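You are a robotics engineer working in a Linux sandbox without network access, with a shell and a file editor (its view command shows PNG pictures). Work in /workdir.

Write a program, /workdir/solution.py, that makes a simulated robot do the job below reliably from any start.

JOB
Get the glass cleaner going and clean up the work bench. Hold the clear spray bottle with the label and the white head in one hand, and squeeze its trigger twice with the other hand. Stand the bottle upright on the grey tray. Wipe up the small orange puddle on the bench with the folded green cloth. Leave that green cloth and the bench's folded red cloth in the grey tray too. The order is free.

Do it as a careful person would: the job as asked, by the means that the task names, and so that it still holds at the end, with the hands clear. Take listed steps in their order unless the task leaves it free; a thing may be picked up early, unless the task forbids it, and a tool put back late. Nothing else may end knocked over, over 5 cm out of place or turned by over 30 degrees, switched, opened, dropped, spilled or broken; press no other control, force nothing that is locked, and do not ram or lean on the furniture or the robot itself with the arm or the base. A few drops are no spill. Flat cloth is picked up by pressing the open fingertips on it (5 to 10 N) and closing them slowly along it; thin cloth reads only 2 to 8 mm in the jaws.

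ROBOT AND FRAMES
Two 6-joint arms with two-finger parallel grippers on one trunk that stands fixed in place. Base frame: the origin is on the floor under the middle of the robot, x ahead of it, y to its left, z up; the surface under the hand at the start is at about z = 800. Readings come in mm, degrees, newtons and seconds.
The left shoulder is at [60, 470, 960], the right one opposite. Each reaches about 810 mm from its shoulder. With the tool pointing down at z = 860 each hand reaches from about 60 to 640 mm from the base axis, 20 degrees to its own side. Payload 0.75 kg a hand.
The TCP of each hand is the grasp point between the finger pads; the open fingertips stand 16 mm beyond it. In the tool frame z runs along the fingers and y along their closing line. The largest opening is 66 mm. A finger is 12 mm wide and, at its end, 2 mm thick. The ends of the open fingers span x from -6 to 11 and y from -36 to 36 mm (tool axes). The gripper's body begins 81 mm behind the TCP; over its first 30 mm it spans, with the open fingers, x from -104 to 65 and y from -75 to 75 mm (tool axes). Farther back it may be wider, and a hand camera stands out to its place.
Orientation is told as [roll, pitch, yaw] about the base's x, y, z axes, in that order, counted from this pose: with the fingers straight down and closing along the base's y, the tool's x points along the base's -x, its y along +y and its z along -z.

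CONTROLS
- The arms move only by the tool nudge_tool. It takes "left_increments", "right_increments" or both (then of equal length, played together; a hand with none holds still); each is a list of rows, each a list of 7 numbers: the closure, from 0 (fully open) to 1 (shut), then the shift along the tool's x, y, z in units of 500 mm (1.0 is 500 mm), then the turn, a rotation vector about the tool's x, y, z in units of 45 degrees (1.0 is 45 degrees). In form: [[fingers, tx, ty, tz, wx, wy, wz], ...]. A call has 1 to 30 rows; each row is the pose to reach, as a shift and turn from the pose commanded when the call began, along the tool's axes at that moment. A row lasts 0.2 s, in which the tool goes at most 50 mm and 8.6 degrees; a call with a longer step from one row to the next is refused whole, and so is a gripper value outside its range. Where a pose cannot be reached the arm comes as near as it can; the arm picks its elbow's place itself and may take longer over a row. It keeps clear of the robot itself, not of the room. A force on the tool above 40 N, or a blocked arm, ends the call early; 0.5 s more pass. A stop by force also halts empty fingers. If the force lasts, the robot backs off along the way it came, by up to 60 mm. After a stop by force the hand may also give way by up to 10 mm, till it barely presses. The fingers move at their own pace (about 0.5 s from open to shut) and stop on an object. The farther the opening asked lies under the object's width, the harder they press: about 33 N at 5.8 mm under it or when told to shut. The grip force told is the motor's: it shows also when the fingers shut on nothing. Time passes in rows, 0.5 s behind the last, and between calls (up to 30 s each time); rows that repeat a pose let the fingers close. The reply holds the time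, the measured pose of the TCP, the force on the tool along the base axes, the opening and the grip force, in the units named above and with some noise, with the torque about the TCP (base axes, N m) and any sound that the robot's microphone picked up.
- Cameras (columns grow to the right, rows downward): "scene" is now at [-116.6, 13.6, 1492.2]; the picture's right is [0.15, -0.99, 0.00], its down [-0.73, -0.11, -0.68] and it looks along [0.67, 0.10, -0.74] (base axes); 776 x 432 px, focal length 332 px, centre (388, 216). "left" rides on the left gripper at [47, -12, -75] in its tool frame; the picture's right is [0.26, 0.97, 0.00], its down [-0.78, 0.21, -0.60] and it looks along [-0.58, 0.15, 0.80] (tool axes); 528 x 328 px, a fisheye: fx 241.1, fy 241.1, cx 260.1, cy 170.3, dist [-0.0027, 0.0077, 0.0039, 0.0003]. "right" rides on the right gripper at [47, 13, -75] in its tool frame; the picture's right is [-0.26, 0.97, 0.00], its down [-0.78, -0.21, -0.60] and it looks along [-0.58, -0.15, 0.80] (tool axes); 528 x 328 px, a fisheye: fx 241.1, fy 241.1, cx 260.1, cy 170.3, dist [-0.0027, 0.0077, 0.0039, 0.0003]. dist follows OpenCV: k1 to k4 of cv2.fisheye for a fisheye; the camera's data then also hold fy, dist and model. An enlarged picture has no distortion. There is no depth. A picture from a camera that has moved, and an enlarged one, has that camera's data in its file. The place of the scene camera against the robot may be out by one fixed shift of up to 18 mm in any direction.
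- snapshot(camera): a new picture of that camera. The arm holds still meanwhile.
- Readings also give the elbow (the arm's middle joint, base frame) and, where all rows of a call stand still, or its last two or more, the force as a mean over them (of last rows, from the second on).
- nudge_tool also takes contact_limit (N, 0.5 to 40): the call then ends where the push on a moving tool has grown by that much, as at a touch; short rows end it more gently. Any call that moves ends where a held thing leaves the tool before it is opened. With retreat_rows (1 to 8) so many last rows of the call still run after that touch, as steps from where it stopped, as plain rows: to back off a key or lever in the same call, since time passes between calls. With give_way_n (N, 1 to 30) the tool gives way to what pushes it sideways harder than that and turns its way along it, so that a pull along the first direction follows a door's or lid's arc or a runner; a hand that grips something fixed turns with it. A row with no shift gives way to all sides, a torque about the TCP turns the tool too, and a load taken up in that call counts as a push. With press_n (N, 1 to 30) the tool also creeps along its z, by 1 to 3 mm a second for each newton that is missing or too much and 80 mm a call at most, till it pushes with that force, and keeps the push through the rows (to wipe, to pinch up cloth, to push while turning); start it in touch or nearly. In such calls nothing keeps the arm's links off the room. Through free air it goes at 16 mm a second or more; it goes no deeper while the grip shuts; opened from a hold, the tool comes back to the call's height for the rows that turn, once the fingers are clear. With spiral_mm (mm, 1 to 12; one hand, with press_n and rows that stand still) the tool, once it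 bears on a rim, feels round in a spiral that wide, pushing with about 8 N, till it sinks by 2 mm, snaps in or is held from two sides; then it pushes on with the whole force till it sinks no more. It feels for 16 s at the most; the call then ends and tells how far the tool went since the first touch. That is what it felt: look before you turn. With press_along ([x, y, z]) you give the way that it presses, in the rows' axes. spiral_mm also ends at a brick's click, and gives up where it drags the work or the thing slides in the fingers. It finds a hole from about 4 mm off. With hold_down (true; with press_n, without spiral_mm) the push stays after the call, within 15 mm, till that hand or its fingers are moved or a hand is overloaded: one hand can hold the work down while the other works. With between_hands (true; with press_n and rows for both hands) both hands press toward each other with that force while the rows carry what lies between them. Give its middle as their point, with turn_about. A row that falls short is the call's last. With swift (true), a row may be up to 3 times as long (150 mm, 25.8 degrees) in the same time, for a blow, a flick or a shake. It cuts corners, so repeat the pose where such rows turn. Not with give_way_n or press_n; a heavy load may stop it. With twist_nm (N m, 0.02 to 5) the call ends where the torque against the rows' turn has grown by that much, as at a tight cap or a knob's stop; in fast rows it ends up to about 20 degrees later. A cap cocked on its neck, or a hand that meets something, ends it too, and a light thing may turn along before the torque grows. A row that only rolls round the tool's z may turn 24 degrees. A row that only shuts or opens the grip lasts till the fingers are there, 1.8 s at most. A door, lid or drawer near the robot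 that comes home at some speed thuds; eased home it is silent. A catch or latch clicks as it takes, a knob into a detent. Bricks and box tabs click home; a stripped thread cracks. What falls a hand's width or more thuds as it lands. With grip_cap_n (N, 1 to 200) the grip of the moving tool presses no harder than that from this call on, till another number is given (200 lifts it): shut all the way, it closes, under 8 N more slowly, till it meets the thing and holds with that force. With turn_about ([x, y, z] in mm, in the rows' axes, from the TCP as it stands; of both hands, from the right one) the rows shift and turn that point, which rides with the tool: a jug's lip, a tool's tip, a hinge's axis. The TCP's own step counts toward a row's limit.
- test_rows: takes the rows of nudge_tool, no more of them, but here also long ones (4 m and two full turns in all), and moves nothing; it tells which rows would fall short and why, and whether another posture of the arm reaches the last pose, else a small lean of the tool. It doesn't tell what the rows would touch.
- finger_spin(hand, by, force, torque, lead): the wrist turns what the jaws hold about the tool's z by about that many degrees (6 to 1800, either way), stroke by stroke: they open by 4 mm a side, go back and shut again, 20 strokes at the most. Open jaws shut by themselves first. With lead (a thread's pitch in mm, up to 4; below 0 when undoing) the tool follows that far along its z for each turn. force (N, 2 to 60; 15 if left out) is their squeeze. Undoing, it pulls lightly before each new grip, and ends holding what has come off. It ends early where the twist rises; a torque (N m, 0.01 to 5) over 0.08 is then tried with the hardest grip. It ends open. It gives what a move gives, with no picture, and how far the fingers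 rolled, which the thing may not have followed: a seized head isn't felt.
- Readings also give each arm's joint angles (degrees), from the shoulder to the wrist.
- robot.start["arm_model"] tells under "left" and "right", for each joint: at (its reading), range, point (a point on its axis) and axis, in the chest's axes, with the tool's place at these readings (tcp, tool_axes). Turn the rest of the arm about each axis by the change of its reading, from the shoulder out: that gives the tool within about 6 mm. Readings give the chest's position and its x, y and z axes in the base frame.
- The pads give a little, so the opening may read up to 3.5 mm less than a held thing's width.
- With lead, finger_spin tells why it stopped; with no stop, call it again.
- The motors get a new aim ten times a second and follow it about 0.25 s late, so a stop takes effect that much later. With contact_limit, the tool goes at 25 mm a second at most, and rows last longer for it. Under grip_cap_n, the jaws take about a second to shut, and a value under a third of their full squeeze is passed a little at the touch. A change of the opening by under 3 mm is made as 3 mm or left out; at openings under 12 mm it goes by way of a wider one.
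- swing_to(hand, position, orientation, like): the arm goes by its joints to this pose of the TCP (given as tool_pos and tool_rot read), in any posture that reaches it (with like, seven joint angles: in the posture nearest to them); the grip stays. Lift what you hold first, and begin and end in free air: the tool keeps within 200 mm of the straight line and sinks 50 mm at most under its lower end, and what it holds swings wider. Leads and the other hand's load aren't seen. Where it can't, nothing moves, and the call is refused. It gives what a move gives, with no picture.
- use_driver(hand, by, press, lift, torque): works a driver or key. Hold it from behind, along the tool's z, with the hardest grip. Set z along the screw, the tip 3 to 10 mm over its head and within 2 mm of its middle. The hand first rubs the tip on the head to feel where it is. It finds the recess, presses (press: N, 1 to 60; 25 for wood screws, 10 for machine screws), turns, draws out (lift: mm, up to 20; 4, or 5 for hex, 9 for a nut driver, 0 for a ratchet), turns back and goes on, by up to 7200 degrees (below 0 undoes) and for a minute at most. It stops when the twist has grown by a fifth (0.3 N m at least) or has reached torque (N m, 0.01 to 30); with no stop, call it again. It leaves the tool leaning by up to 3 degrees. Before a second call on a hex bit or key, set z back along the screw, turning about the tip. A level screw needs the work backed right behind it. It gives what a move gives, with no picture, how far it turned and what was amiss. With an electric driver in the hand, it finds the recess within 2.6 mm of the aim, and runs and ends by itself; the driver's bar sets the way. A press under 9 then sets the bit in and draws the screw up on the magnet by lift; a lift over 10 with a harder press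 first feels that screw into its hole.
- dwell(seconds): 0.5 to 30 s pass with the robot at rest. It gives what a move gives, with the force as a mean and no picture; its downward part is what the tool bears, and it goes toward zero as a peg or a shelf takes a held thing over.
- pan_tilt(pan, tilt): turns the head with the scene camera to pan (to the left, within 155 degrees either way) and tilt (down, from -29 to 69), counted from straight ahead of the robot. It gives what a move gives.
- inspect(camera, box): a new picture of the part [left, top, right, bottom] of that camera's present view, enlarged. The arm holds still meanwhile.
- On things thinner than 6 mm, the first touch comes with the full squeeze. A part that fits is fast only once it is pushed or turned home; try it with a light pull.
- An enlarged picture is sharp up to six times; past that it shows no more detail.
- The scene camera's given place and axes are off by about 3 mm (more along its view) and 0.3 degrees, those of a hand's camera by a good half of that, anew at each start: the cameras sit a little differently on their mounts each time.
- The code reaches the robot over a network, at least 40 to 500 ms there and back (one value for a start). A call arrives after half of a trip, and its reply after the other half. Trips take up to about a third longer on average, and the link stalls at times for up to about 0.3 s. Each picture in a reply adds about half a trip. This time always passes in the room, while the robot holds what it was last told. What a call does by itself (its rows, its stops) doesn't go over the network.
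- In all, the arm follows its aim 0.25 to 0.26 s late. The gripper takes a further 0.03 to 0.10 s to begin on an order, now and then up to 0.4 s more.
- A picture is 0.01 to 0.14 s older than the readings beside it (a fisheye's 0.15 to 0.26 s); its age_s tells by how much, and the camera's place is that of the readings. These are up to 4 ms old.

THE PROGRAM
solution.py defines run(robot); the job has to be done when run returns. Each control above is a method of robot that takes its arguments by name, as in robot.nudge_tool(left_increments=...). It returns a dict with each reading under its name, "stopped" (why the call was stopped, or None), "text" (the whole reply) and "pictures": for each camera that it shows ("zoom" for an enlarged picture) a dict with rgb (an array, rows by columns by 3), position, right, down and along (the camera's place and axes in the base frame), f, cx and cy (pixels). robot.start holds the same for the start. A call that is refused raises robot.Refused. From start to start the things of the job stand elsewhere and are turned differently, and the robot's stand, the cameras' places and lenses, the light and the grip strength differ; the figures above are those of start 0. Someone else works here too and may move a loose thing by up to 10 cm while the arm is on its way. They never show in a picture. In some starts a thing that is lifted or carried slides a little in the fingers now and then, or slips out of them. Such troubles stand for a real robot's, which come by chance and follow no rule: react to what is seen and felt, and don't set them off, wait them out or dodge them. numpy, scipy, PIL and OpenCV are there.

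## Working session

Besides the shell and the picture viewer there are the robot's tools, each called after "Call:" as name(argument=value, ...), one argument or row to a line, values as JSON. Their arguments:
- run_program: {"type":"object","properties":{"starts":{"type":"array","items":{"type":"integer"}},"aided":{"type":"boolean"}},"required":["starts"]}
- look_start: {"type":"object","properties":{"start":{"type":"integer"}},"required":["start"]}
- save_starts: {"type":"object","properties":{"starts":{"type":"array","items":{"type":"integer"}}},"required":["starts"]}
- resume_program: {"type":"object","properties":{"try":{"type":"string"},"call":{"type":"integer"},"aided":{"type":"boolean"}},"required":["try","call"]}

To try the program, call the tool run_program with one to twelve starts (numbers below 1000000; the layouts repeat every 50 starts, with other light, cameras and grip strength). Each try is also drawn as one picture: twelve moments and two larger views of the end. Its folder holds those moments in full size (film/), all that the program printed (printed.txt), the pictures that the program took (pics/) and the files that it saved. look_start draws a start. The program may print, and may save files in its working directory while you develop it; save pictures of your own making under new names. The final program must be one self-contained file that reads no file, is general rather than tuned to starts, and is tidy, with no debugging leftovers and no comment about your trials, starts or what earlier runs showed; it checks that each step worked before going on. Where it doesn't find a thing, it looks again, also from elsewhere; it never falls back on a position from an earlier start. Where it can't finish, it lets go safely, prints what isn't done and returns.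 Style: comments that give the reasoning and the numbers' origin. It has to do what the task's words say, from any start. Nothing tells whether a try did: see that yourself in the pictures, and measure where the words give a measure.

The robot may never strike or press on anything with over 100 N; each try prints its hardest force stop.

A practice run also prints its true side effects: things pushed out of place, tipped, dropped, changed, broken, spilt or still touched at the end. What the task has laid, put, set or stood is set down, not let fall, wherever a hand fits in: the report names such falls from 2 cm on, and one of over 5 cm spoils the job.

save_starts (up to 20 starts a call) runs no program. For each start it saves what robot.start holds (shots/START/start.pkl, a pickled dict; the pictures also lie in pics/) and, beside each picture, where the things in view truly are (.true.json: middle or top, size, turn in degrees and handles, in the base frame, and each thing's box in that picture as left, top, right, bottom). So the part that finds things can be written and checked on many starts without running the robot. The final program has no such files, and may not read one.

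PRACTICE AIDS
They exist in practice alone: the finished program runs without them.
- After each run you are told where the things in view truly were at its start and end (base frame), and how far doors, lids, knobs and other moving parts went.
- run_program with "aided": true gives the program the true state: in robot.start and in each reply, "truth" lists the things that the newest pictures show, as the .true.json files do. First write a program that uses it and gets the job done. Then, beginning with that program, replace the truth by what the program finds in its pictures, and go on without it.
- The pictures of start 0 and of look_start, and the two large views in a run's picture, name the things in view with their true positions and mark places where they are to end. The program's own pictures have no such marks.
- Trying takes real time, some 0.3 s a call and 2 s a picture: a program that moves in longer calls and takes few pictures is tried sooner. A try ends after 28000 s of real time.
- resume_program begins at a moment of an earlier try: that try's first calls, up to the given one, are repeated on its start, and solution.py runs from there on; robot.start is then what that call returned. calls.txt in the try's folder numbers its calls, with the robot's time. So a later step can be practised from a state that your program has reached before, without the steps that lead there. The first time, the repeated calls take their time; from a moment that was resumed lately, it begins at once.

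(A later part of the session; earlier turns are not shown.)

```bash
cd /workdir && wc -l src/* && cat src/p0*.py src/p2*.py
```

```text
   31 src/p0_head.py
  159 src/p1_geom.py
  258 src/p2_motion.py
   48 src/p3_camera.py
  225 src/p4_bottle.py
  210 src/p5_bench.py
  137 src/p6_plan.py
  155 src/p7_cloth.py
  231 src/p8_hold.py
  277 src/p9_job.py
 1731 total
"""Prime the glass cleaner, wipe up the puddle and put bottle and cloths in the tray.

The scene camera surveys the bench, the first step that is not done yet is carried out, the
hands let go and park, and the bench is surveyed again. So each step is checked by sight, and
one that was disturbed is taken up anew from wherever the things then lie. The arms' readings
are too far off to grasp by, so each hand closes in by its own camera.

Units are mm, degrees, newtons and seconds; places are in the base frame.
"""
import itertools
from collections import Counter
from contextlib import contextmanager, suppress
from dataclasses import dataclass
from functools import partial

import cv2
import numpy as np
from scipy import ndimage
from scipy.spatial.transform import Rotation

BENCH = 800.0  # the given height of the work surface
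SAFE_HEIGHT = BENCH + 275  # the bottle (205), the fingertips (16) and a swing's sinking (50)
CLOTH_CARRY = BENCH + 120  # fingertips' height: a cloth hangs 90 mm below them, the rim is 16
BOTTLE_CARRY = BENCH + 36  # its foot's height: over the rim, and no long fall if it slips
BETWEEN_ARMS = np.array([430.0, 0.0, BENCH])  # both hands reach here with ease
UP = np.array([0.0, 0.0, 1.0])


class Failed(Exception):
    """A step did not work."""


# -------------------------------------------------------------------- motion

ROW_TIME, ROW_SHIFT, ROW_TURN, MAX_ROWS = 0.2, 48.0, 8.2, 30  # just within nudge_tool's limits
OPEN, SHUT = 0.0, 1.0
ONE_LAYER = 1.5  # fingers that are shut farther than this hold not even thin cloth


class Arm:
    """One arm, moved along straight lines with its joints' friction taken into account.

    A joint rests behind its command by an angle that depends on the way it last turned. At
    the shoulder, which bears the arm, this grows with the reach, to 30 mm at the tool. The
    rows lead each joint by that angle, and every free move refines the estimate.
    """

    def __init__(self, rig, side):
        self.rig, self.side = rig, side
        self.grip = OPEN if self.width > 60 else SHUT
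        # Command minus reading after a joint has turned down (row 0) or up (row 1) its
        # scale, as measured on the free arm. The shoulder's is per metre out to the wrist.
        self.leads = np.array([[-0.15, -5.5, -0.75, -0.1, -0.2, -0.35],
                               [0.15, -0.5, 0.0, 0.3, 0.05, 0.35]])
        self.command = self.pose
        self.command_known = False
        self.resting = False  # whether the hand has borne down since its last free move

    @property
    def position(self):
        return np.array(self.rig.readings[self.side + "_tool_pos"], float)

    @property
    def axes(self):
        return turn("xyz", self.rig.readings[self.side + "_tool_rot"]) @ TOOL_DOWN

    @property
    def pose(self):
        return self.position, self.axes

    @property
    def width(self):
        return self.rig.readings[self.side + "_width"]

    @property
    def bend(self):
        return 1 if self.rig.readings[self.side + "_joint angles"][5] >= 0 else -1

    def _joints(self, position, axes, near=None):
        """Joint angles in the present posture, or in the one nearest to the angles near."""
        options = [joint_angles(self.side, position, axes, b) for b in (self.bend, -self.bend)]
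        if near is None or options[0] is None:
            return options[0]
        return min((near + wrap(q - near) for q in options), key=lambda q: np.abs(q - near).sum())

    def _lead_scale(self, q):
        wrist = arm_points(self.side, q)[1]
        return np.array([1, apart(wrist, SHOULDERS[self.side]) / 1000, 1, 1, 1, 1])

    def _lead(self, poses):
        """The commands that take the tool through poses, and the way each joint last turns."""
        q = self._joints(*self.pose)
        told = self._joints(*self.command, near=q)
        lead = np.zeros(6) if q is None or told is None else told - q
        mark, ways, commands = q, np.zeros(6), []
        for position, axes in poses:
            angles = self._joints(position, axes, near=q)
            if angles is None or mark is None:
                commands.append((position, axes))
                continue
            q = angles
            turning = np.abs(q - mark) > 0.12  # about 1 mm at the tool
            ways = np.where(turning, np.sign(q - mark), ways)
            mark = np.where(turning, q, mark)
            usual = np.where(ways > 0, self.leads[1], self.leads[0]) * self._lead_scale(q)
            # Not all at once, so that a small correction rather falls short than overshoots.
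            lead = np.where(ways != 0, lead + 0.8 * (usual - lead), lead)
            commands.append(tool_pose(self.side, q + lead))
        return commands, ways

    def _learn(self, ways, before):
        """After a free move: refine the leads, or find the command again if it was lost."""
        q = self._joints(*self.pose, near=before)
        told = self._joints(*self.command, near=q)
        if before is None or q is None or told is None:
            return
        scale, rows = self._lead_scale(q), (ways > 0).astype(int)
        usual = self.leads[rows, range(6)]
        moved = (q - before) * ways > 0.6
        if not self.command_known:
            self.command = tool_pose(self.side, np.where(ways != 0, q + usual * scale, told))
            self.command_known = bool(moved[1])
        elif moved[1]:
            # Only the shoulder's lead differs enough between arms and loads to matter.
            seen = np.clip((told - q)[1] / scale[1], -8.0, 1.5)
            self.leads[rows[1], 1] += 0.6 * (seen - usual[1])

    def _play(self, commands, grip=None, **options):
        """Send commanded poses as rows; the grip changes evenly over them."""
        poses = through(self.command, commands, ROW_SHIFT, ROW_TURN)
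        grips = np.linspace(self.grip, self.grip if grip is None else grip, len(poses) + 1)[1:]
        for first in range(0, len(poses), MAX_ROWS):
            origin, axes = self.command
            part = list(zip(grips, poses))[first:first + MAX_ROWS]
            rows = [np.r_[g, axes.T @ (p - origin) / 500, turn_vector(axes.T @ a) / 45].tolist()
                    for g, (p, a) in part]
            reply = self.rig.call("nudge_tool", **{self.side + "_increments": rows}, **options)
            self.grip, self.command = part[-1]
            stopped = reply["stopped"] or next((k for k in reply if "out of reach" in k), None)
            if stopped:
                self.command, self.command_known = self.pose, False
                raise Failed(stopped)

    def follow(self, waypoints, speed=200.0, grip=None):
        """Go through (position, axes) waypoints."""
        poses = through(self.pose, waypoints, speed * ROW_TIME, min(7.0, speed / 16))
        before, self.resting = self._joints(*self.pose), False
        commands, ways = self._lead(poses)
        # The repeated row lets the arm settle: a hand camera's picture is 0.26 s old.
        self._play(commands + commands[-1:], grip)
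        self._learn(ways, before)

    def move(self, position, axes=None, speed=200.0, within=np.inf, grip=None):
        """Go straight to a pose, and correct up to twice until the tool is within so many mm."""
        axes = self.axes if axes is None else axes
        for tries_left in (2, 1, 0):
            try:
                self.follow([(position, axes)], speed, grip)
                if np.linalg.norm(self.position - position) <= within:
                    break
            except Failed:
                # In a nearly straight arm the joints' friction alone can read as 40 N.
                if not tries_left or self.rig.readings[self.side + "_joint angles"][3] > 50:
                    raise
                speed /= 3

    def _swing(self, start, end, splits=2):
        """Go from joint angles to joint angles, which may change the way the wrist is bent."""
        position, axes = tool_pose(self.side, end)
        # The robot counts a fixed third joint, and the left arm's rolls the other way round.
        mirror = 1 if self.side == "right" else -1
        like = np.insert(end * [mirror, 1, 1, mirror, 1, mirror], 2, 0.0)
        angles = Rotation.from_matrix(axes @ TOOL_DOWN).as_euler("xyz", degrees=True)
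        try:
            reply = self.rig.call("swing_to", hand=self.side, position=position.tolist(),
                                  orientation=angles.tolist(), like=like.tolist())
        except Failed:
            if not splits:
                raise
            # A swing that strays too far from the straight line is refused; halves stray less.
            self._swing(start, (start + end) / 2, splits - 1)
            self._swing((start + end) / 2, end, splits - 1)
            return
        self.command_known = not reply["stopped"]
        self.command = (position, axes) if self.command_known else self.pose
        if reply["stopped"]:
            raise Failed(reply["stopped"])

    def travel(self, position, axes, bend):
        """Go to a pose like a crane: up above everything, across, and down."""
        start, end = self._joints(*self.pose), joint_angles(self.side, position, axes, bend)
        if start is None:  # a stretched arm has to bend before it can be raised
            self.move(self.position + 30 * unit(SHOULDERS[self.side] - self.position) + 10 * UP)
            start = self._joints(*self.pose)
        if start is None or end is None:
            raise Failed(f"the {self.side} arm cannot get to {np.round(position)}")
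        up, down = way_up(self.side, start), way_up(self.side, end)[::-1]
        if len(up) > 1:
            self.follow([tool_pose(self.side, q) for q in up[1:]])
        self._swing(up[-1], down[0])
        self.follow([tool_pose(self.side, q) for q in down])

    def park(self):
        """Out of the scene camera's view of the bench, and out of the other arm's way."""
        place = at_height(SHOULDERS[self.side] * [4, 1.08, 1], SAFE_HEIGHT + 5)
        if np.linalg.norm(self.position - place) > 30:
            self.travel(place, TOOL_DOWN, 1)

    def set_grip(self, grip, rows=1):
        self._play([self.command] * rows, grip)

    def press(self, force, places=(), rows=1, speed=150.0, grip=None):
        """Bear down with force, for so many rows and then while sliding through places."""
        origin, axes = self.command
        level = [(at_height(place, origin[2]), axes) for place in places]
        poses = [self.command] * rows + through(self.command, level, speed * ROW_TIME)
        self._play(poses, grip, press_n=force, press_along=(-axes.T @ UP).tolist())
        # The command has crept down by an untold amount; the arm gives about 1 mm to a newton.
        self.command = (at_height(poses[-1][0], self.position[2] - force), axes)
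        self.command_known = False

    def touch_down(self, force):
        """Sink until the tool, or what it holds, rests on something with that force."""
        for call in range(20):  # some 7 mm each: enough from any carrying height
            height = self.position[2]
            self.press(force, rows=5)
            # The first call may be used up by the joints' friction alone.
            self.resting = call > 0 and height - self.position[2] < 2.5
            if self.resting:
                return
        raise Failed(f"the {self.side} hand met nothing below it")

    def withdraw(self):
        """Set down what is held, let go slowly, back out until clear of a bottle, and park."""
        if self.grip != OPEN:
            if self.width > ONE_LAYER and not self.resting:
                self.move(self.position - 3 * UP, speed=5)  # takes up the shoulder's friction
                self.touch_down(4)
            self.set_grip(OPEN, rows=4)
        back = self.position - 90 * self.axes[:, 2]
        if self.position[2] < SAFE_HEIGHT - 30 and reaches(self.side, back, self.axes, self.bend):
            self.move(back, speed=80)
        self.park()

    def look(self):
        """This hand's picture, with its own fingers blacked out."""
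        camera = self.rig.picture(self.side)
        for side in (-1, 1):
            finger = (FINGER + [0, self.width / 2, 0]) * [1, side, 1]
            camera.black_out(self.position + finger @ self.axes.T)
        return camera


class Rig:
    """The robot with its latest readings."""

    def __init__(self, robot):
        self.robot = robot
        self.readings = dict(robot.start)
        self.sounds = []
        self.overview = None
        self.arms = [Arm(self, side) for side in SHOULDERS]

    def call(self, control, **arguments):
        try:
            reply = getattr(self.robot, control)(**arguments)
        except self.robot.Refused as refusal:
            raise Failed(f"{control} was refused: {refusal}") from None
        self.readings.update(reply)
        if reply.get("heard"):
            self.sounds.append(reply["heard"])
        return reply

    def picture(self, camera):
        return Camera(self.call("snapshot", camera=camera)["pictures"][camera])

    def face(self, pan, tilt):
        self.call("pan_tilt", pan=pan, tilt=tilt)
        self.overview = self.picture("scene")

    def close_up(self, middle, radius, height=0.0):
        """An enlarged scene picture of an upright cylinder that stands on middle."""
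        pixels = self.overview.project(middle + rings((radius, 0), (radius, height)))
        size = np.array(self.overview.rgb.shape[1::-1])
        low = np.clip(pixels.min(0), 0, size - 20)
        high = np.clip(pixels.max(0), low + 20, size)
        box = [int(v) for v in (*low, *high)]
        return Camera(self.call("inspect", camera="scene", box=box)["pictures"]["zoom"])
```

```bash
cd /workdir && grep -n "" runs/017_start239/dev.txt | sed -n 1,171p | cut -c1-200
```

```text
1:> Job.work
2:> Job.clear_and_survey
3:  #1 nudge_t  t2.0 r2 L7 [331.4, 122.0, 1110.7] [0, 0, 0] F[-14, 18, -14] w66.0  
4:  #2 swing_t  t4.1 r2 L0 [242.2, 506.5, 1077.4] [0, 1, 0] F[11, 0, 9] w66.0  
5:  #3 nudge_t  t5.1 r1 L2 [239.9, 508.2, 1079.7] [0, 0, 0] F[11, 0, 8] w66.0  
6:  #4 swing_t  t7.2 r2 R0 [242.3, -507.4, 1077.3] [0, 1, 0] F[11, -1, 8] w66.0  
7:  #5 nudge_t  t8.3 r1 R2 [240.1, -507.8, 1079.3] [0, 0, 0] F[10, 0, 6] w66.0  
8:  #6 pan_til  t9.5 r1  
9:  #7 snapsho scene t r1  
10:  #8 inspect scene t r1  
11:  #9 inspect scene t r4  
12:    afar [471.7 -47.2 800. ] 87 t1.3 m0.68 TRUE [480.0, -50.0, 882.0] 90.0 t0 -0.0
13:  SURVEY tray (array([314.,  48.]), 85) bottle (array([471.7, -47.2, 800. ]), 87) ('green', (array([ 496.4, -196. ]), 25060, 95, 0.0)) ('red', (array([558.8,  69.5]), 15364, 173, 0.0)) wiped False 
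14:> Job.wipe
15:> ClothHand.pinch 94.51398801803589
16:  #10 swing_t  t15.8 r2 R0 [482.5, -207.2, 1072.5] [6, -12, 4] F[-18, -12, -10] w66.0  
17:  #11 nudge_t  t17.9 r2 R7 [496.6, -194.5, 947.8] [0, 0, 4] F[-7, -5, 2] w66.0  
18:  #12 inspect scene t r1  
19:    afar [475.4 -47.2 800.1] 87 t2.3 m0.68 TRUE [480.0, -50.0, 882.0] 90.0 t0 -0.0
20:  #13 snapsho right t r2  
21:    cloth_offset [ 6.  -3.4  0. ] (0.1s)
22:  #14 nudge_t  t21.2 r1 R4 [502.2, -198.4, 890.6] [0, 0, 4] F[1, 1, 4] w66.0  
23:  #15 inspect scene t r1  
24:    afar [475.4 -47.2 800.1] 87 t2.3 m0.68 TRUE [480.0, -50.0, 882.0] 90.0 t0 -0.0
25:  #16 snapsho right t r2  
26:    cloth_offset [ 7.8 -6.4  0. ] (0.0s)
27:  #17 nudge_t  t24.6 r1 R3 [504.3, -202.0, 860.2] [0, 0, 5] F[5, 4, 6] w66.0  
28:  #18 nudge_t  t26.2 r2 R5p [504.2, -201.9, 843.7] [0, 0, 5] F[3, 2, 6] w66.0  
29:  #19 nudge_t  t27.9 r6 R5p [504.8, -201.8, 829.3] [0, 0, 5] F[4, 2, 8] w65.8  
30:  #20 nudge_t  t29.6 r11 R5p [505.9, -201.3, 826.9] [0, 0, 5] F[2, 2, 12] w65.6  
31:  #21 nudge_t  t31.8 r27 R5p [507.2, -200.8, 826.9] [0, -1, 5] F[2, 2, 14] w14.6  
32:> ClothHand.wipe
33:  #22 inspect scene t r3  
34:    afar [475.4 -47.1 800.1] 88 t2.3 m0.68 TRUE [480.0, -50.0, 882.0] 90.0 t0 -0.0
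35:  #23 nudge_t  t35.8 r55 R7p [363.0, -191.4, 827.1] [0, -1, 4] F[14, 9, 11] w14.5  
36:  #24 nudge_t  t42.7 r98 R30p [356.6, -247.2, 826.5] [1, -1, 5] F[11, 13, 13] w14.5  
37:  #25 nudge_t  t49.3 r78 R30p [352.1, -222.6, 826.7] [1, -1, 5] F[10, 14, 12] w14.5  
38:  #26 nudge_t  t50.2 r11 R1p [356.4, -247.6, 826.7] [1, -1, 5] F[10, 14, 14] w14.5  
39:  #27 nudge_t  t51.5 r16 R3p [357.4, -293.3, 826.3] [0, -1, 5] F[11, 11, 11] w14.5  
40:  #28 inspect scene t r2  
41:> ClothHand.slide_toward
42:  #29 nudge_t  t57.2 r60 R6p [310.7, -191.5, 827.4] [0, -1, 5] F[-8, -13, 11] w14.5  
43:> Job.clear_and_survey
44:  #30 nudge_t  t59.2 r19 R4 [308.7, -188.4, 826.8] [0, 0, 4] F[-2, -4, 11] w65.2  
45:  #31 nudge_t  t61.3 r8 R7 [308.2, -187.6, 919.6] [0, 0, 4] F[1, -2, -12] w65.6  
46:  #32 nudge_t  t63.7 r2 R9 [296.2, -198.7, 1076.5] [18, -17, 2] F[6, 4, -4] w65.6  
47:  #33 swing_t  t65.8 r2 R0 [243.6, -508.2, 1076.8] [0, 1, 0] F[12, -1, 6] w65.6  
48:  #34 nudge_t  t66.8 r1 R2 [239.8, -507.8, 1080.1] [0, 0, 0] F[10, -4, 4] w65.6  
49:  #35 pan_til  t68.0 r1  
50:  #36 snapsho scene t r1  
51:  #37 inspect scene t r1  
52:  #38 inspect scene t r2  
53:    afar [471.9 -47.  800. ] 87 t1.4 m0.69 TRUE [480.0, -50.0, 882.0] 90.0 t0 -0.0
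54:  SURVEY tray (array([314.,  50.]), 85) bottle (array([471.9, -47. , 800. ]), 87) ('green', (array([ 304.6, -185.7]), 23596, 95, 0.0)) ('red', (array([558.8,  69.5]), 15364, 173, 0.0)) wiped True {
55:> Job.tidy_cloth red
56:> ClothHand.pinch 262.87498474121094
57:  #39 swing_t  t73.7 r2 L0 [542.9, 83.3, 1065.3] [-3, -35, -26] F[-19, 19, -9] w66.0  
58:  #40 nudge_t  t75.6 r1 L6 [552.6, 72.3, 943.2] [0, -25, -27] F[-23, 21, -5] w66.0  
59:  #41 inspect scene t r1  
60:    afar [475.4 -47.1 800.2] 87 t2.3 m0.64 TRUE [480.0, -50.0, 882.0] 90.0 t0 -0.0
61:  #42 snapsho left t r2  
62:    cloth_offset [28.5  6.4  0. ] (0.1s)
63:  #43 nudge_t  t79.0 r1 L4 [579.6, 79.3, 889.5] [0, -25, -28] F[-24, 18, 0] w66.0  
64:  #44 inspect scene t r1  
65:    afar [475.4 -47.2 800.1] 88 t2.2 m0.64 TRUE [480.0, -50.0, 882.0] 90.0 t0 -0.0
66:  #45 snapsho left t r1  
67:    cloth_offset [16.8  5.7  0. ] (0.1s)
68:  #46 nudge_t  t82.0 r1 L3 [568.6, 79.1, 861.0] [0, -25, -27] F[27, -21, -2] w66.0  
69:  #47 nudge_t  t83.7 r1 L5p [569.5, 78.5, 854.6] [0, -26, -27] F[20, -16, -1] w66.0  
70:  #48 nudge_t  t85.4 r1 L5p [570.0, 77.3, 848.2] [0, -27, -27] F[12, -10, 2] w66.0  
71:  #49 nudge_t  t87.0 r1 L5p [571.1, 76.3, 841.4] [-1, -28, -27] F[6, -4, 6] w66.0  
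72:  #50 nudge_t  t88.8 r3 L5p [571.9, 75.2, 828.9] [-1, -28, -27] F[2, -2, 8] w65.9  
73:  #51 nudge_t  t90.5 r5 L5p [573.4, 74.7, 828.0] [-1, -29, -27] F[-1, 2, 11] w65.9  
74:  #52 nudge_t  t97.4 r23 L5p [575.3, 74.9, 822.6] [-1, -29, -27] F[-2, 3, 13] w0.9  
75:  #53 nudge_t  t98.8 r7 L3p [571.7, 66.5, 827.6] [-1, -30, -28] F[6, -8, 11] w65.2  
76:  #54 nudge_t  t100.5 r5 L5p [571.7, 66.5, 827.6] [-1, -30, -28] F[7, -9, 14] w65.2  
77:  #55 nudge_t  t102.1 r5 L5p [571.7, 66.4, 827.6] [-1, -30, -28] F[5, -8, 14] w65.2  
78:  #56 nudge_t  t109.0 r24 L5p [576.5, 74.7, 822.5] [-1, -30, -27] F[-1, 1, 14] w0.0  
79:  #57 nudge_t  t110.8 r9 L3p [571.3, 66.1, 827.7] [-1, -30, -28] F[-8, 4, 10] w64.9  
80:  #58 nudge_t  t112.5 r6 L5p [571.8, 65.9, 827.7] [-1, -30, -28] F[-2, -1, 17] w65.0  
81:  #59 nudge_t  t114.2 r7 L5p [571.9, 65.7, 827.5] [-1, -30, -28] F[-9, 5, 16] w65.0  
82:  #60 nudge_t  t116.4 r11 L5p [577.8, 73.4, 822.6] [-1, -30, -26] F[4, -3, 15] w0.0  
83:  #61 nudge_t  t118.3 r11 L3p [572.6, 64.9, 827.8] [-1, -30, -28] F[-2, -1, 11] w65.2  
84:  #62 nudge_t  t119.9 r12 L5p [573.5, 64.5, 827.6] [-1, -30, -28] F[-6, 1, 20] w65.4  
85:  #63 nudge_t  t121.6 r9 L5p [573.8, 64.4, 827.5] [-1, -31, -28] F[-1, -4, 20] w65.4  
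86:  #64 nudge_t  t125.4 r27 L5p [580.8, 72.6, 822.2] [-1, -31, -26] F[-3, 4, 20] w0.0  
87:! pinch: the red cloth is not in the fingers 
88:! tidy_cloth: the red cloth is not in the fingers 
89:> Job.clear_and_survey
90:  #65 nudge_t  t127.2 r11 L4 [574.5, 59.2, 827.2] [-1, -32, -28] F[-4, -1, 21] w64.6  
91:  #66 nudge_t  t129.4 r9 L8 [533.2, 83.3, 895.4] [-1, -32, -28] F[19, -15, -4] w65.8  
92:  #67 nudge_t  t131.5 r1 L7 [523.2, 89.2, 1080.7] [-7, -48, -24] F[1, -4, -7] w65.8  
93:  #68 swing_t  t133.5 r1 L0 [243.8, 507.9, 1077.4] [0, 0, 0] F[12, 0, 6] w65.8  
94:  #69 nudge_t  t134.6 r1 L2 [240.5, 507.9, 1080.0] [0, 0, 0] F[10, 1, 5] w65.8  
95:  #70 pan_til  t135.8 r1  
96:  #71 snapsho scene t r1  
97:  #72 inspect scene t r1  
98:  #73 inspect scene t r2  
99:    afar [471.8 -47.  800. ] 87 t1.3 m0.68 TRUE [480.0, -50.0, 882.0] 90.0 t0 -0.0
100:  SURVEY tray (array([314.,  50.]), 85) bottle (array([471.8, -47. , 800. ]), 87) ('green', (array([ 304.6, -185.7]), 23592, 95, 0.0)) ('red', (array([556.7,  64.1]), 15332, 175, 0.0)) wiped True 
101:> Job.tidy_cloth red
102:> ClothHand.pinch 265.03025817871094
103:  #74 swing_t  t141.5 r2 L0 [543.6, 76.4, 1067.4] [-1, -30, -35] F[-24, 20, -13] w65.8  
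104:  #75 nudge_t  t143.5 r1 L7 [553.7, 66.3, 949.1] [0, -21, -35] F[-4, 4, 4] w65.8  
105:  #76 inspect scene t r1  
106:    afar [475.4 -47.1 800.1] 87 t2.2 m0.63 TRUE [480.0, -50.0, 882.0] 90.0 t0 -0.0
107:  #77 snapsho left t r2  
108:    cloth_offset [26.7  7.8  0. ] (0.0s)
109:  #78 nudge_t  t146.9 r1 L4 [577.0, 74.8, 892.0] [0, -26, -35] F[1, -1, 3] w65.8  
110:  #79 inspect scene t r1  
111:    afar [475.2 -47.1 800.1] 87 t2.2 m0.64 TRUE [480.0, -50.0, 882.0] 90.0 t0 -0.0
112:  #80 snapsho left t r2  
113:    cloth_offset [15.  6.  0.] (0.0s)
114:  #81 nudge_t  t149.9 r1 L3 [566.4, 74.7, 862.7] [0, -25, -35] F[27, -20, -2] w65.8  
115:  #82 nudge_t  t151.7 r1 L5p [565.9, 74.0, 855.6] [0, -26, -35] F[19, -14, 0] w65.8  
116:  #83 nudge_t  t153.3 r1 L5p [567.7, 72.6, 851.8] [0, -27, -35] F[11, -8, 3] w65.8  
117:  #84 nudge_t  t155.0 r1 L5p [568.3, 72.0, 843.2] [0, -28, -35] F[5, -3, 6] w65.8  
118:  #85 nudge_t  t156.7 r3 L5p [568.4, 71.7, 828.2] [0, -28, -35] F[6, -4, 7] w65.7  
119:  #86 nudge_t  t158.3 r6 L5p [571.0, 69.5, 826.9] [0, -29, -35] F[4, -4, 12] w65.6  
120:  #87 nudge_t  t161.2 r13 L5p [572.5, 69.1, 821.3] [0, -30, -35] F[7, -6, 14] w0.0  
121:  #88 nudge_t  t163.0 r11 L3p [567.5, 61.7, 826.2] [0, -30, -36] F[-3, 0, 9] w64.8  
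122:  #89 nudge_t  t164.7 r10 L5p [567.7, 61.7, 826.3] [0, -30, -36] F[-4, 2, 14] w64.9  
123:  #90 nudge_t  t166.3 r11 L5p [567.7, 61.6, 826.3] [0, -30, -36] F[-5, 2, 14] w64.9  
124:  #91 nudge_t  t173.8 r52 L5p [573.9, 68.6, 821.4] [0, -30, -35] F[-10, 9, 13] w1.9  
125:  #92 nudge_t  t175.7 r13 L3p [569.0, 59.9, 826.3] [0, -31, -36] F[11, -12, 10] w64.9  
126:  #93 nudge_t  t177.3 r11 L5p [569.4, 59.7, 826.3] [0, -31, -36] F[7, -9, 17] w65.0  
127:  #94 nudge_t  t179.0 r12 L5p [569.4, 59.7, 826.1] [0, -31, -36] F[5, -8, 16] w64.9  
128:  #95 nudge_t  t181.6 r17 L5p [575.3, 69.2, 821.1] [0, -30, -35] F[1, 1, 16] w0.0  
129:  #96 nudge_t  t183.6 r12 L3p [568.7, 61.3, 826.0] [0, -30, -36] F[-6, 2, 10] w65.2  
130:  #97 nudge_t  t185.3 r13 L5p [570.2, 60.7, 825.9] [0, -31, -36] F[-5, 2, 19] w65.5  
131:  #98 nudge_t  t186.9 r12 L5p [570.4, 60.8, 825.9] [0, -31, -36] F[-7, 2, 20] w65.4  
132:  #99 nudge_t  t197.0 r70 L5p [577.9, 68.5, 821.2] [0, -31, -34] F[0, 3, 21] w3.9  
133:> ClothHand.lay_in_tray
134:  #100 inspect scene t r2  
135:    afar [475.3 -47.1 800.1] 88 t2.2 m0.69 TRUE [480.0, -50.0, 882.0] 90.0 t0 -0.0
136:  #101 nudge_t  t200.2 r20 L6 [575.3, 66.7, 926.3] [0, -31, -35] F[-3, 3, -10] w2.5  
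137:    LAY red [289.6  77.1] long 175
138:  #102 nudge_t  t202.7 r11 L9 [298.0, 85.7, 933.0] [0, -31, -34] F[8, -15, -3] w2.5  
139:  #103 inspect scene t r1  
140:    afar [475.3 -46.8 800.1] 88 t2.2 m0.68 TRUE [480.0, -50.0, 882.0] 90.0 t0 -0.0
141:  #104 nudge_t  t205.9 r9 L5 [297.0, 85.0, 857.7] [-1, -31, -34] F[2, -2, 6] w2.5  
142:  #105 nudge_t  t207.6 r6 L5p [297.6, 85.0, 842.7] [-1, -31, -34] F[1, -2, 6] w2.5  
143:  #106 nudge_t  t209.2 r11 L5p [298.9, 82.8, 833.9] [-1, -32, -34] F[1, -1, 12] w2.6  
144:  #107 nudge_t  t210.9 r15 L5p [298.8, 82.5, 833.6] [-1, -32, -34] F[-1, -1, 13] w2.6  
145:> Job.clear_and_survey
146:  #108 nudge_t  t212.3 r10 L4 [295.8, 78.1, 835.8] [-1, -33, -35] F[-1, -1, 13] w64.9  
147:  #109 nudge_t  t214.4 r9 L7 [257.1, 104.1, 914.8] [-1, -33, -35] F[7, -14, -6] w65.6  
148:  #110 nudge_t  t216.8 r2 L9 [248.4, 121.8, 1081.4] [-22, -50, -22] F[4, -9, -1] w65.6  
149:  #111 swing_t  t219.3 r2 L0 [240.8, 507.6, 1071.9] [0, 2, 0] F[2, -2, -10] w65.6  
150:  #112 nudge_t  t220.3 r1 L2 [239.7, 507.7, 1079.5] [0, 0, 0] F[1, 2, -8] w65.6  
151:  #113 pan_til  t221.5 r1  
152:  #114 snapsho scene t r1  
153:  #115 inspect scene t r1  
154:  #116 inspect scene t r2  
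155:    afar [471.8 -47.1 800. ] 88 t1.3 m0.68 TRUE [480.0, -50.0, 882.0] 90.0 t0 -0.0
156:  SURVEY tray (array([314.,  52.]), 85) bottle (array([471.8, -47.1, 800. ]), 88) ('green', (array([ 304.6, -185.7]), 23592, 95, 0.0)) ('red', (array([343.7, 109.6]), 17712, 176, 1.0)) wiped True 
157:> Job.tidy_cloth green
158:> ClothHand.pinch 185.079607963562
159:  #117 swing_t  t227.1 r2 L0 [299.5, -163.0, 1073.8] [5, -49, -88] F[-12, 27, -9] w65.6  
160:  #118 nudge_t  t229.2 r1 L7 [304.2, -178.5, 951.1] [1, -41, -85] F[3, -5, 7] w65.6  
161:  #119 inspect scene t r1  
162:    afar [475.1 -47.3 800.1] 90 t2.2 m0.38 TRUE [480.0, -50.0, 882.0] 90.0 t0 -0.0
163:  #120 snapsho left t r1  
164:    cloth_offset [15.  -2.7  0. ] (0.0s)
165:  #121 nudge_t  t232.3 r1 L4 [318.2, -177.7, 886.3] [0, -40, -85] F[-5, 10, 3] w65.6  
166:  #122 inspect scene t r1  
167:    afar [475.6 -46.5 800.2] 88 t2.3 m0.60 TRUE [480.0, -50.0, 882.0] 90.0 t0 -0.0
168:  #123 snapsho left t r1  
169:    cloth_offset [4.  6.6 0. ] (0.0s)
170:  #124 nudge_t  t235.2 r1 L3 [308.6, -170.1, 858.2] [0, -35, -85] F[4, -4, 4] w65.6  
171:  #125 nudge_t  t236.9 r1 L5p [307.5, -168.8, 841.6] [0, -35, -85] F[3, -8, 6] w65.6  
```

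```bash
cd /workdir && cat src/p9*.py src/p6*.py
```

```text
# ------------------------------------------------------------------- the job

class Bench:
    """What is known of the things on the bench."""

    def __init__(self, rig):
        self.rig = rig
        self.view = self.tray = self.bottle = self.puddle = self.layout = None
        self.cloths = {"green": None, "red": None}
        self.stowed = {"green": False, "red": False}
        self.wiped = False

    def _wide_picture(self):
        """The part of the scene that the hands can reach, enlarged."""
        return self.rig.close_up(np.array([560.0, 0.0, BENCH]), 440)

    def _find_bottle(self):
        rough = self.view.standing_bottle()
        if rough is None:
            return None
        in_tray = self.tray is not None and self.tray.inset(rough.foot) > 0
        foot = at_height(rough.foot, TRAY_FLOOR if in_tray else BENCH)
        camera = self.rig.close_up(foot, 70, BOTTLE_HEIGHT)
        seen = bottle_from_afar(camera, [Bottle.standing(foot, a) for a in range(0, 360, 15)], 25)
        return Bottle.standing(seen.foot, seen.nozzle) if seen.match > SURE else None

    def _lies_well(self, colour):
        """Whether the cloth is in the tray and leaves room for the bottle.

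        A laid cloth's edges stand some 25 mm high. A corner may stick out over the rim by a
        twentieth of the smaller cloth; it takes a tenth to be worth working beside the bottle.
        The bottle can stand 9 mm farther into its corner than planned.
        """
        cloth = self.cloths[colour]
        outside = self.tray.inset((self.view.cloth(colour, BENCH + 25) or cloth).points) < 0
        room = on_map(distance_to(cloth.mask), self.bottle_place())
        most_outside, least_room = (1600, 0) if self.bottle_in_tray() else (800, 20)
        return (outside.mean() < 0.5 and outside.sum() * CELL**2 < most_outside
                and room >= least_room)

    def survey(self):
        """Find everything anew; if something is missing, with the head turned other ways."""
        for pan, tilt in ((0, 50), (25, 42), (-25, 58), (5, 46)):
            self.rig.face(pan, tilt)
            self.view = view = BenchView(self._wide_picture())
            self.tray = view.tray(view.top(), was=self.tray)
            self.cloths = {colour: view.cloth(colour) for colour in self.cloths}
            self.bottle = self._find_bottle()
            puddle = view.puddle(was=self.puddle)
            # A puddle stays where it was first seen, also when the cloth comes to cover it.
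            self.puddle, self.wiped = self.puddle or puddle, self.wiped and puddle is None
            if all((self.tray, self.bottle, self.puddle, *self.cloths.values())):
                break
        if self.tray and not (self.layout and any(self.stowed.values())):
            self.layout = Layout(self.tray, self.cloths["green"])
        # A cloth that has vanished under the other one is still where it was.
        self.stowed.update({colour: self._lies_well(colour)
                            for colour, cloth in self.cloths.items() if cloth and self.tray})

    def glance(self, held=None):
        """Look past the arms and a held bottle, and note if the tray or the bottle was moved."""
        camera = self._wide_picture()
        if self.bottle is not None:
            guesses = [self.bottle.moved(spin=(0, 0, angle)) for angle in range(-45, 46, 15)]
            seen = bottle_from_afar(camera, guesses, 120)
            if seen.match > SURE and apart(seen.foot, self.bottle.foot) > 15:
                self.bottle = Bottle.standing(seen.foot, seen.nozzle)
        for arm in self.rig.arms:
            camera.black_out_balls(arm_balls(arm.side, *arm.pose) + [0, 0, 0, 15])
        camera.black_out_balls((held.balls() if held else self.tall_things()) + [0, 0, 0, 12])
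        view = BenchView(camera)
        if self.tray is not None:
            # Half hidden, the tray may seem 30 mm off; less counts only if the bench shows.
            seen = view.tray(self.view.top(), was=self.tray)
            if (view.shows_through(self.tray.inset(GRID) > 4)
                    or seen and apart(seen.middle, self.tray.middle) > 35):
                if seen is None:
                    raise Failed("the tray has been moved")
                self.tray = seen
        return view

    def puddle_shows(self):
        """Whether a close-up shows even a faint tint where the puddle was."""
        view = BenchView(self.rig.close_up(at_height(self.puddle.middle, BENCH), 90))
        return (view.orange(1.07) & (distance_to(self.puddle.mask) < 40)).sum() * CELL**2 > 30

    def cloth_cells(self):
        return np.any([NO_CELLS, *(cloth.mask for cloth in self.cloths.values() if cloth)], axis=0)

    def cloth_heaps(self):
        """The cloths in the tray, whose edges come up nearly to the carried bottle's foot."""
        in_tray = self.tray is not None and self.tray.inset(GRID) > -20
        return edge_balls(self.cloth_cells() & in_tray, BENCH + 30)

    def tall_things(self):
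        return NO_BALLS if self.bottle is None else self.bottle.balls()

    def _under_tray(self):
        return NO_CELLS if self.tray is None else self.tray.inset(GRID) > 0

    def all_things(self, cloth):
        """All that this cloth must not be slid into. It may go right up to the bench's edge."""
        own = cloth.mask | (self.puddle is not None and self.puddle.mask)
        top = self.view.top()
        brink = (distance_to(~top) < 8) & (distance_to(top) < AMPLE)
        free = self.view.bare() | brink | (distance_to(own) < 20)
        return np.r_[edge_balls(~free | self._under_tray()), self.tall_things()]

    def free_places(self, near):
        """Bare places on the bench with room for the bottle, the nearest first."""
        room = distance_to(~self.view.bare() | self._under_tray()) - BOTTLE_RADIUS
        return sorted(GRID[::8, ::8][room[::8, ::8] > 20], key=lambda cell: apart(cell, near))[:150]

    def bottle_in_tray(self):
        return bool(self.bottle and self.tray
                    and self.tray.inset(self.bottle.foot) > BOTTLE_RADIUS + 5)

    def bottle_place(self):
        """Where the bottle stands in the tray, or is to stand."""
        return self.bottle.foot if self.bottle_in_tray() else self.layout.bottle_place(self.tray)


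def need(**things):
    """Fail with the name of the first of things that the survey has not found."""
    for name, thing in things.items():
        if thing is None:
            raise Failed(f"the {name} was not found")


class Job:
    """The steps of the job. Each begins with both arms parked and the bench just surveyed."""

    def __init__(self, robot):
        self.rig = Rig(robot)
        self.bench = Bench(self.rig)
        self.squeezes = 0

    def _arms_by_distance(self, place):
        return sorted(self.rig.arms, key=lambda arm: apart(place, SHOULDERS[arm.side]))

    def wipe(self):
        """Wipe with the nearer hand, and leave the cloth to the arm on the tray's side."""
        bench, cloth = self.bench, self.bench.cloths["green"]
        need(puddle=bench.puddle, cloth=cloth)
        arm, other = self._arms_by_distance((bench.puddle.middle + cloth.middle) / 2)
        hand = ClothHand(bench, arm, "green")
        hand.pinch(cloth.long_side)  # gathered along its length it covers a near square
        hand.wipe()
        bench.wiped = True
        if bench.tray and self._arms_by_distance(bench.tray.middle)[0] is other:
            hand.slide_toward(other)

    def tidy_cloth(self, colour):
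        """Lay the cloth in the tray, or first slide it to the arm on the tray's side."""
        bench, cloth = self.bench, self.bench.cloths[colour]
        need(tray=bench.tray, cloth=cloth)
        arm, other = self._arms_by_distance(bench.tray.middle)
        closing = cloth.long_side + 90  # a fold along its length keeps it from drooping
        hand = ClothHand(bench, arm, colour)
        if hand.can_pinch(closing):
            hand.pinch(closing)
            hand.lay_in_tray()
        else:
            hand = ClothHand(bench, other, colour)
            hand.pinch(closing)
            hand.slide_toward(arm)

    def _grips(self, options):
        """Those of the (arm, azimuth) options with which the bottle can be taken."""
        return [(arm, azimuth) for arm, azimuth in options
                if BottleHand(self.bench, arm).can_take(azimuth)]

    def _grips_to_carry(self, goal):
        """Grips from any side, first those of the arm that is better placed for the goal."""
        arms = sorted(self.rig.arms, key=lambda arm: strain(goal, SHOULDERS[arm.side]))
        return self._grips((arm, azimuth) for arm in arms
                           for azimuth in holding_azimuths(arm, self.bench.bottle.foot))

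    @contextmanager
    def _holding(self, grips):
        """Take the bottle with the first of grips; after a failure, stand it on the bench."""
        if not grips:
            raise Failed("no hand gets at the bottle")
        arm, azimuth = grips[0]
        hand = BottleHand(self.bench, arm)
        try:
            hand.take(azimuth)
            yield hand
        except Failed:
            if hand.holds:
                hand.stand_on_bench()
            raise

    def _squeeze_twice(self, hand, other):
        axes = hand.present(other)
        try:
            other.travel(*aimed_at(hand.bottle, TRIGGER, axes, 110), -1)
            hand.check_grip()
            seen = close_in(other, hand.bottle, TRIGGER, axes, (110, 62, 32))
            while self.squeezes < 2:
                seen = close_in(other, seen, TRIGGER, axes, (0,))
                hand.check_grip()
                if not squeeze(other, seen):
                    raise Failed("the trigger did not click")
                self.squeezes += 1
        finally:
            other.withdraw()

    def prime(self):
        """Squeeze the trigger and go on to the tray. The bottle has to be held from behind, to
        leave the trigger free; if it cannot be, it is first moved and turned."""
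        bottle = self.bench.bottle
        need(bottle=bottle)
        left, right = self.rig.arms
        arm, other = (right, left) if bottle.nozzle >= 0 else (left, right)
        grips = self._grips((arm, bottle.nozzle + inward(arm) * askew)
                            for askew in (5, -5, 15, -15, 25))
        if grips:
            with self._holding(grips) as hand:
                self._squeeze_twice(hand, other)
                need(tray=self.bench.tray)
                hand.stand_in_tray()
        else:
            with self._holding(self._grips_to_carry(bottle.foot)) as hand:
                hand.stand_on_bench(turned=wrap(75 * inward(arm) - bottle.nozzle))

    def tidy_bottle(self):
        need(bottle=self.bench.bottle, tray=self.bench.tray)
        with self._holding(self._grips_to_carry(self.bench.bottle_place())) as hand:
            hand.stand_in_tray()

    def open_steps(self):
        """What is still to do, in the order to do it. The thin red cloth goes in before the
        thick green one, and the bottle last, so that no cloth has to be laid beside it."""
        bench = self.bench
        steps = [("wiping up the puddle", bench.wiped, self.wipe),
                 *((f"laying the {colour} cloth in the tray", bench.stowed[colour],
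                    partial(self.tidy_cloth, colour)) for colour in ("red", "green")),
                 ("squeezing the trigger twice", self.squeezes == 2, self.prime),
                 ("standing the bottle in the tray", bench.bottle_in_tray(), self.tidy_bottle)]
        return {name: step for name, done, step in steps if not done}

    def clear_and_survey(self):
        for arm in self.rig.arms:
            # A stop on the way out, as when a cloth drops from the opening fingers, is no
            # reason to give up; the third one is.
            for _ in range(2):
                with suppress(Failed):
                    arm.withdraw()
            arm.withdraw()
        self.bench.survey()

    def work(self):
        """Do the first open step until the survey shows it done, six times at most, and so on."""
        attempts = Counter()
        while True:
            self.clear_and_survey()
            steps = self.open_steps()
            name = next((name for name in steps if attempts[name] < 6), None)
            if name is None:
                return
            attempts[name] += 1
            try:
                steps[name]()
            except Exception as failure:  # whatever it was, the hands must set down and let go
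                print(f"{name}: {failure}")


def run(robot):
    job = Job(robot)
    try:
        job.work()
    except Failed as failure:
        print(f"Not done: clearing the hands and checking the bench ({failure})")
    left = job.open_steps()
    print("Not done: " + ", ".join(left) if left else "All steps are done.")

# ------------------------------------------------------------------ planning

# Distances to keep from things. Guided by its camera, a hand is within 10 mm of its aim.
AMPLE, TIGHT = 22.0, 6.0
NO_BALLS = np.zeros((0, 4))


def roomiest(options, what):
    """Of (room, option) pairs, the first option with ample room, or else the roomiest."""
    most, best = TIGHT, None
    for room, option in options:
        if room >= AMPLE:
            return option
        if room > most:
            most, best = room, option
    if best is None:
        raise Failed(f"there is no room or reach to {what}")
    return best


def shifted(balls, shift):
    return balls + np.r_[shift, 0.0]


def tips_at(place, z, axes):
    """The tool pose with the fingertips, 16 mm beyond the TCP, over place at height z."""
    return at_height(place, z) - 16 * axes[:, 2], axes


class Space:
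    """The room that an arm, with a load of balls in its tool frame, has among obstacles."""

    def __init__(self, side, bend, obstacles, load=NO_BALLS):
        self.side, self.bend, self.obstacles, self.load = side, bend, obstacles, load

    def _gaps(self, poses):
        """The gaps along straight lines through poses; [-inf] if the arm cannot follow them."""
        if not all(reaches(self.side, *pose, self.bend) for pose in poses):
            return [-np.inf]
        steps = poses[:1] + through(poses[0], poses[1:], 25.0)
        angles = [joint_angles(self.side, *step, self.bend) for step in steps]
        # Where the wrist is nearly straight, the forearm would have to whip round.
        if any(q is None or abs(q[4]) < 14 or abs(q[3]) > 140 for q in angles):
            return [-np.inf]
        return [gap(np.r_[arm_balls(self.side, position, axes),
                          np.c_[position + self.load[:, :3] @ axes.T, self.load[:, 3]]],
                    self.obstacles) for position, axes in steps]

    def room(self, *poses):
        return min(self._gaps(list(poses)))

    def routes(self, start, ends):
        """(room, waypoints) for the ways from start to each of ends, straight or by a detour."""
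        for end in ends:
            most = self.room(end)
            if most <= TIGHT:
                continue
            steps = between(start, end, 25.0)
            sideways = np.cross(unit(end[0] - start[0]), UP)
            halfway, axes = steps[(len(steps) - 1) // 2]
            for detour in (0, 60, -60, 130, -130):
                waypoints = [(halfway + detour * sideways, axes), end] if detour else [end]
                # The start is as tight as it is: the first steps need only lead out of it.
                gaps = np.array(self._gaps(between(start, waypoints[0], 25.0)[:1] + waypoints))
                gaps[:3] += np.clip(AMPLE - gaps[0], 0, AMPLE)
                yield min(gaps.min(), most), waypoints
                if gaps.min() >= most - 1:
                    break


def pinch_spot(cloth, tray):
    """The cloth's point nearest to its middle where the open fingers won't catch the tray's rim."""
    points = cloth.points
    on_rim = tray is not None and np.abs(tray.inset(points) - 4) < 45
    return points[np.argmin(np.linalg.norm(points - cloth.middle, axis=1) + 100 * on_rim)]


def plan_pinch(side, place, closing, obstacles):
    """Tool axes to pinch at place: steep, and closing as near to the azimuth closing as can be."""
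    radial = bearing(place - SHOULDERS[side])
    wanted = radial + wrap(closing + 90 - radial, 180)
    choices = sorted(itertools.product(range(-90, 91, 10), range(90, 44, -5)),
                     key=lambda choice: 0.8 * abs(choice[0]) - choice[1])
    space = Space(side, 1, obstacles)
    options = ((space.room(*(tips_at(place, z, axes) for z in (BENCH - 10, CLOTH_CARRY))), axes)
               for axes in (pointing(wanted + off, dip) for off, dip in choices))
    return roomiest(options, "pinch the cloth")


def strain(places, shoulder):
    """How awkward places are for an arm that holds the bottle: its elbow is half bent with the
    hand 600 mm out, and straight at 770."""
    reach = np.linalg.norm((places - shoulder)[..., :2], axis=-1)
    return np.abs(reach - 600) + 1000 * (reach > 770)


def standing_places(tray, cloths, shoulder):
    """Places for the bottle on the tray's bare floor: roomy ones first, then handy ones."""
    cells = GRID.reshape(-1, 3)
    # The floor is flat from 12 mm inside the tray's edge.
    room = np.minimum(tray.inset(cells) - 12, on_map(distance_to(cloths), cells)) - BOTTLE_RADIUS
    cost = strain(cells, shoulder) - 10 * np.minimum(room, 16)
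    return cells[room > 3][np.argsort(cost[room > 3])]


class Layout:
    """How the three things share the tray, whose floor is 231 by 181 mm.

    The bottle gets a corner that a hand comes to at ease, without passing over the cloths. The
    green cloth (190 by 125 mm) lies along the side or across the end that is away from it,
    whichever takes less turning, since the hand's error turns along. It covers about half of the
    red one (125 mm square), so that both lie on the floor and in sight.
    """
    # The cloths' middles along and across the tray, counted away from the bottle.
    ALONG = {"green": (22, 35, 0), "red": (25, -26, 0)}
    ACROSS = {"green": (50, 0, 0), "red": (-15, 27, 0)}

    def __init__(self, tray, green):
        nearest = [(min(tray.corners(), key=partial(apart, shoulder)), shoulder)
                   for shoulder in SHOULDERS.values()]
        self.to_bottle = min(nearest, key=lambda pair: strain(*pair))[0] - tray.middle
        self.across = green is not None and abs(wrap(green.long_side - tray.azimuth, 180)) > 45

    def bottle_place(self, tray):
        return min(tray.corners(), key=partial(apart, tray.middle + self.to_bottle))

    def cloth_places(self, tray, cloth, colour):
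        """Pairs of a place for the cloth's middle and a turn, the best first."""
        axes = turn("z", tray.azimuth)
        away = np.sign((tray.middle - self.bottle_place(tray)) @ axes)
        place = tray.middle + axes @ (away * (self.ACROSS if self.across else self.ALONG)[colour])
        period = 180 if colour == "green" else 90
        least = wrap(tray.azimuth + 90 * self.across - cloth.long_side, period)
        return itertools.product([place, *(place + rings((10, 0), (20, 0), (30, 0))[::3])],
                                 (least, least - np.copysign(period, least)))
```

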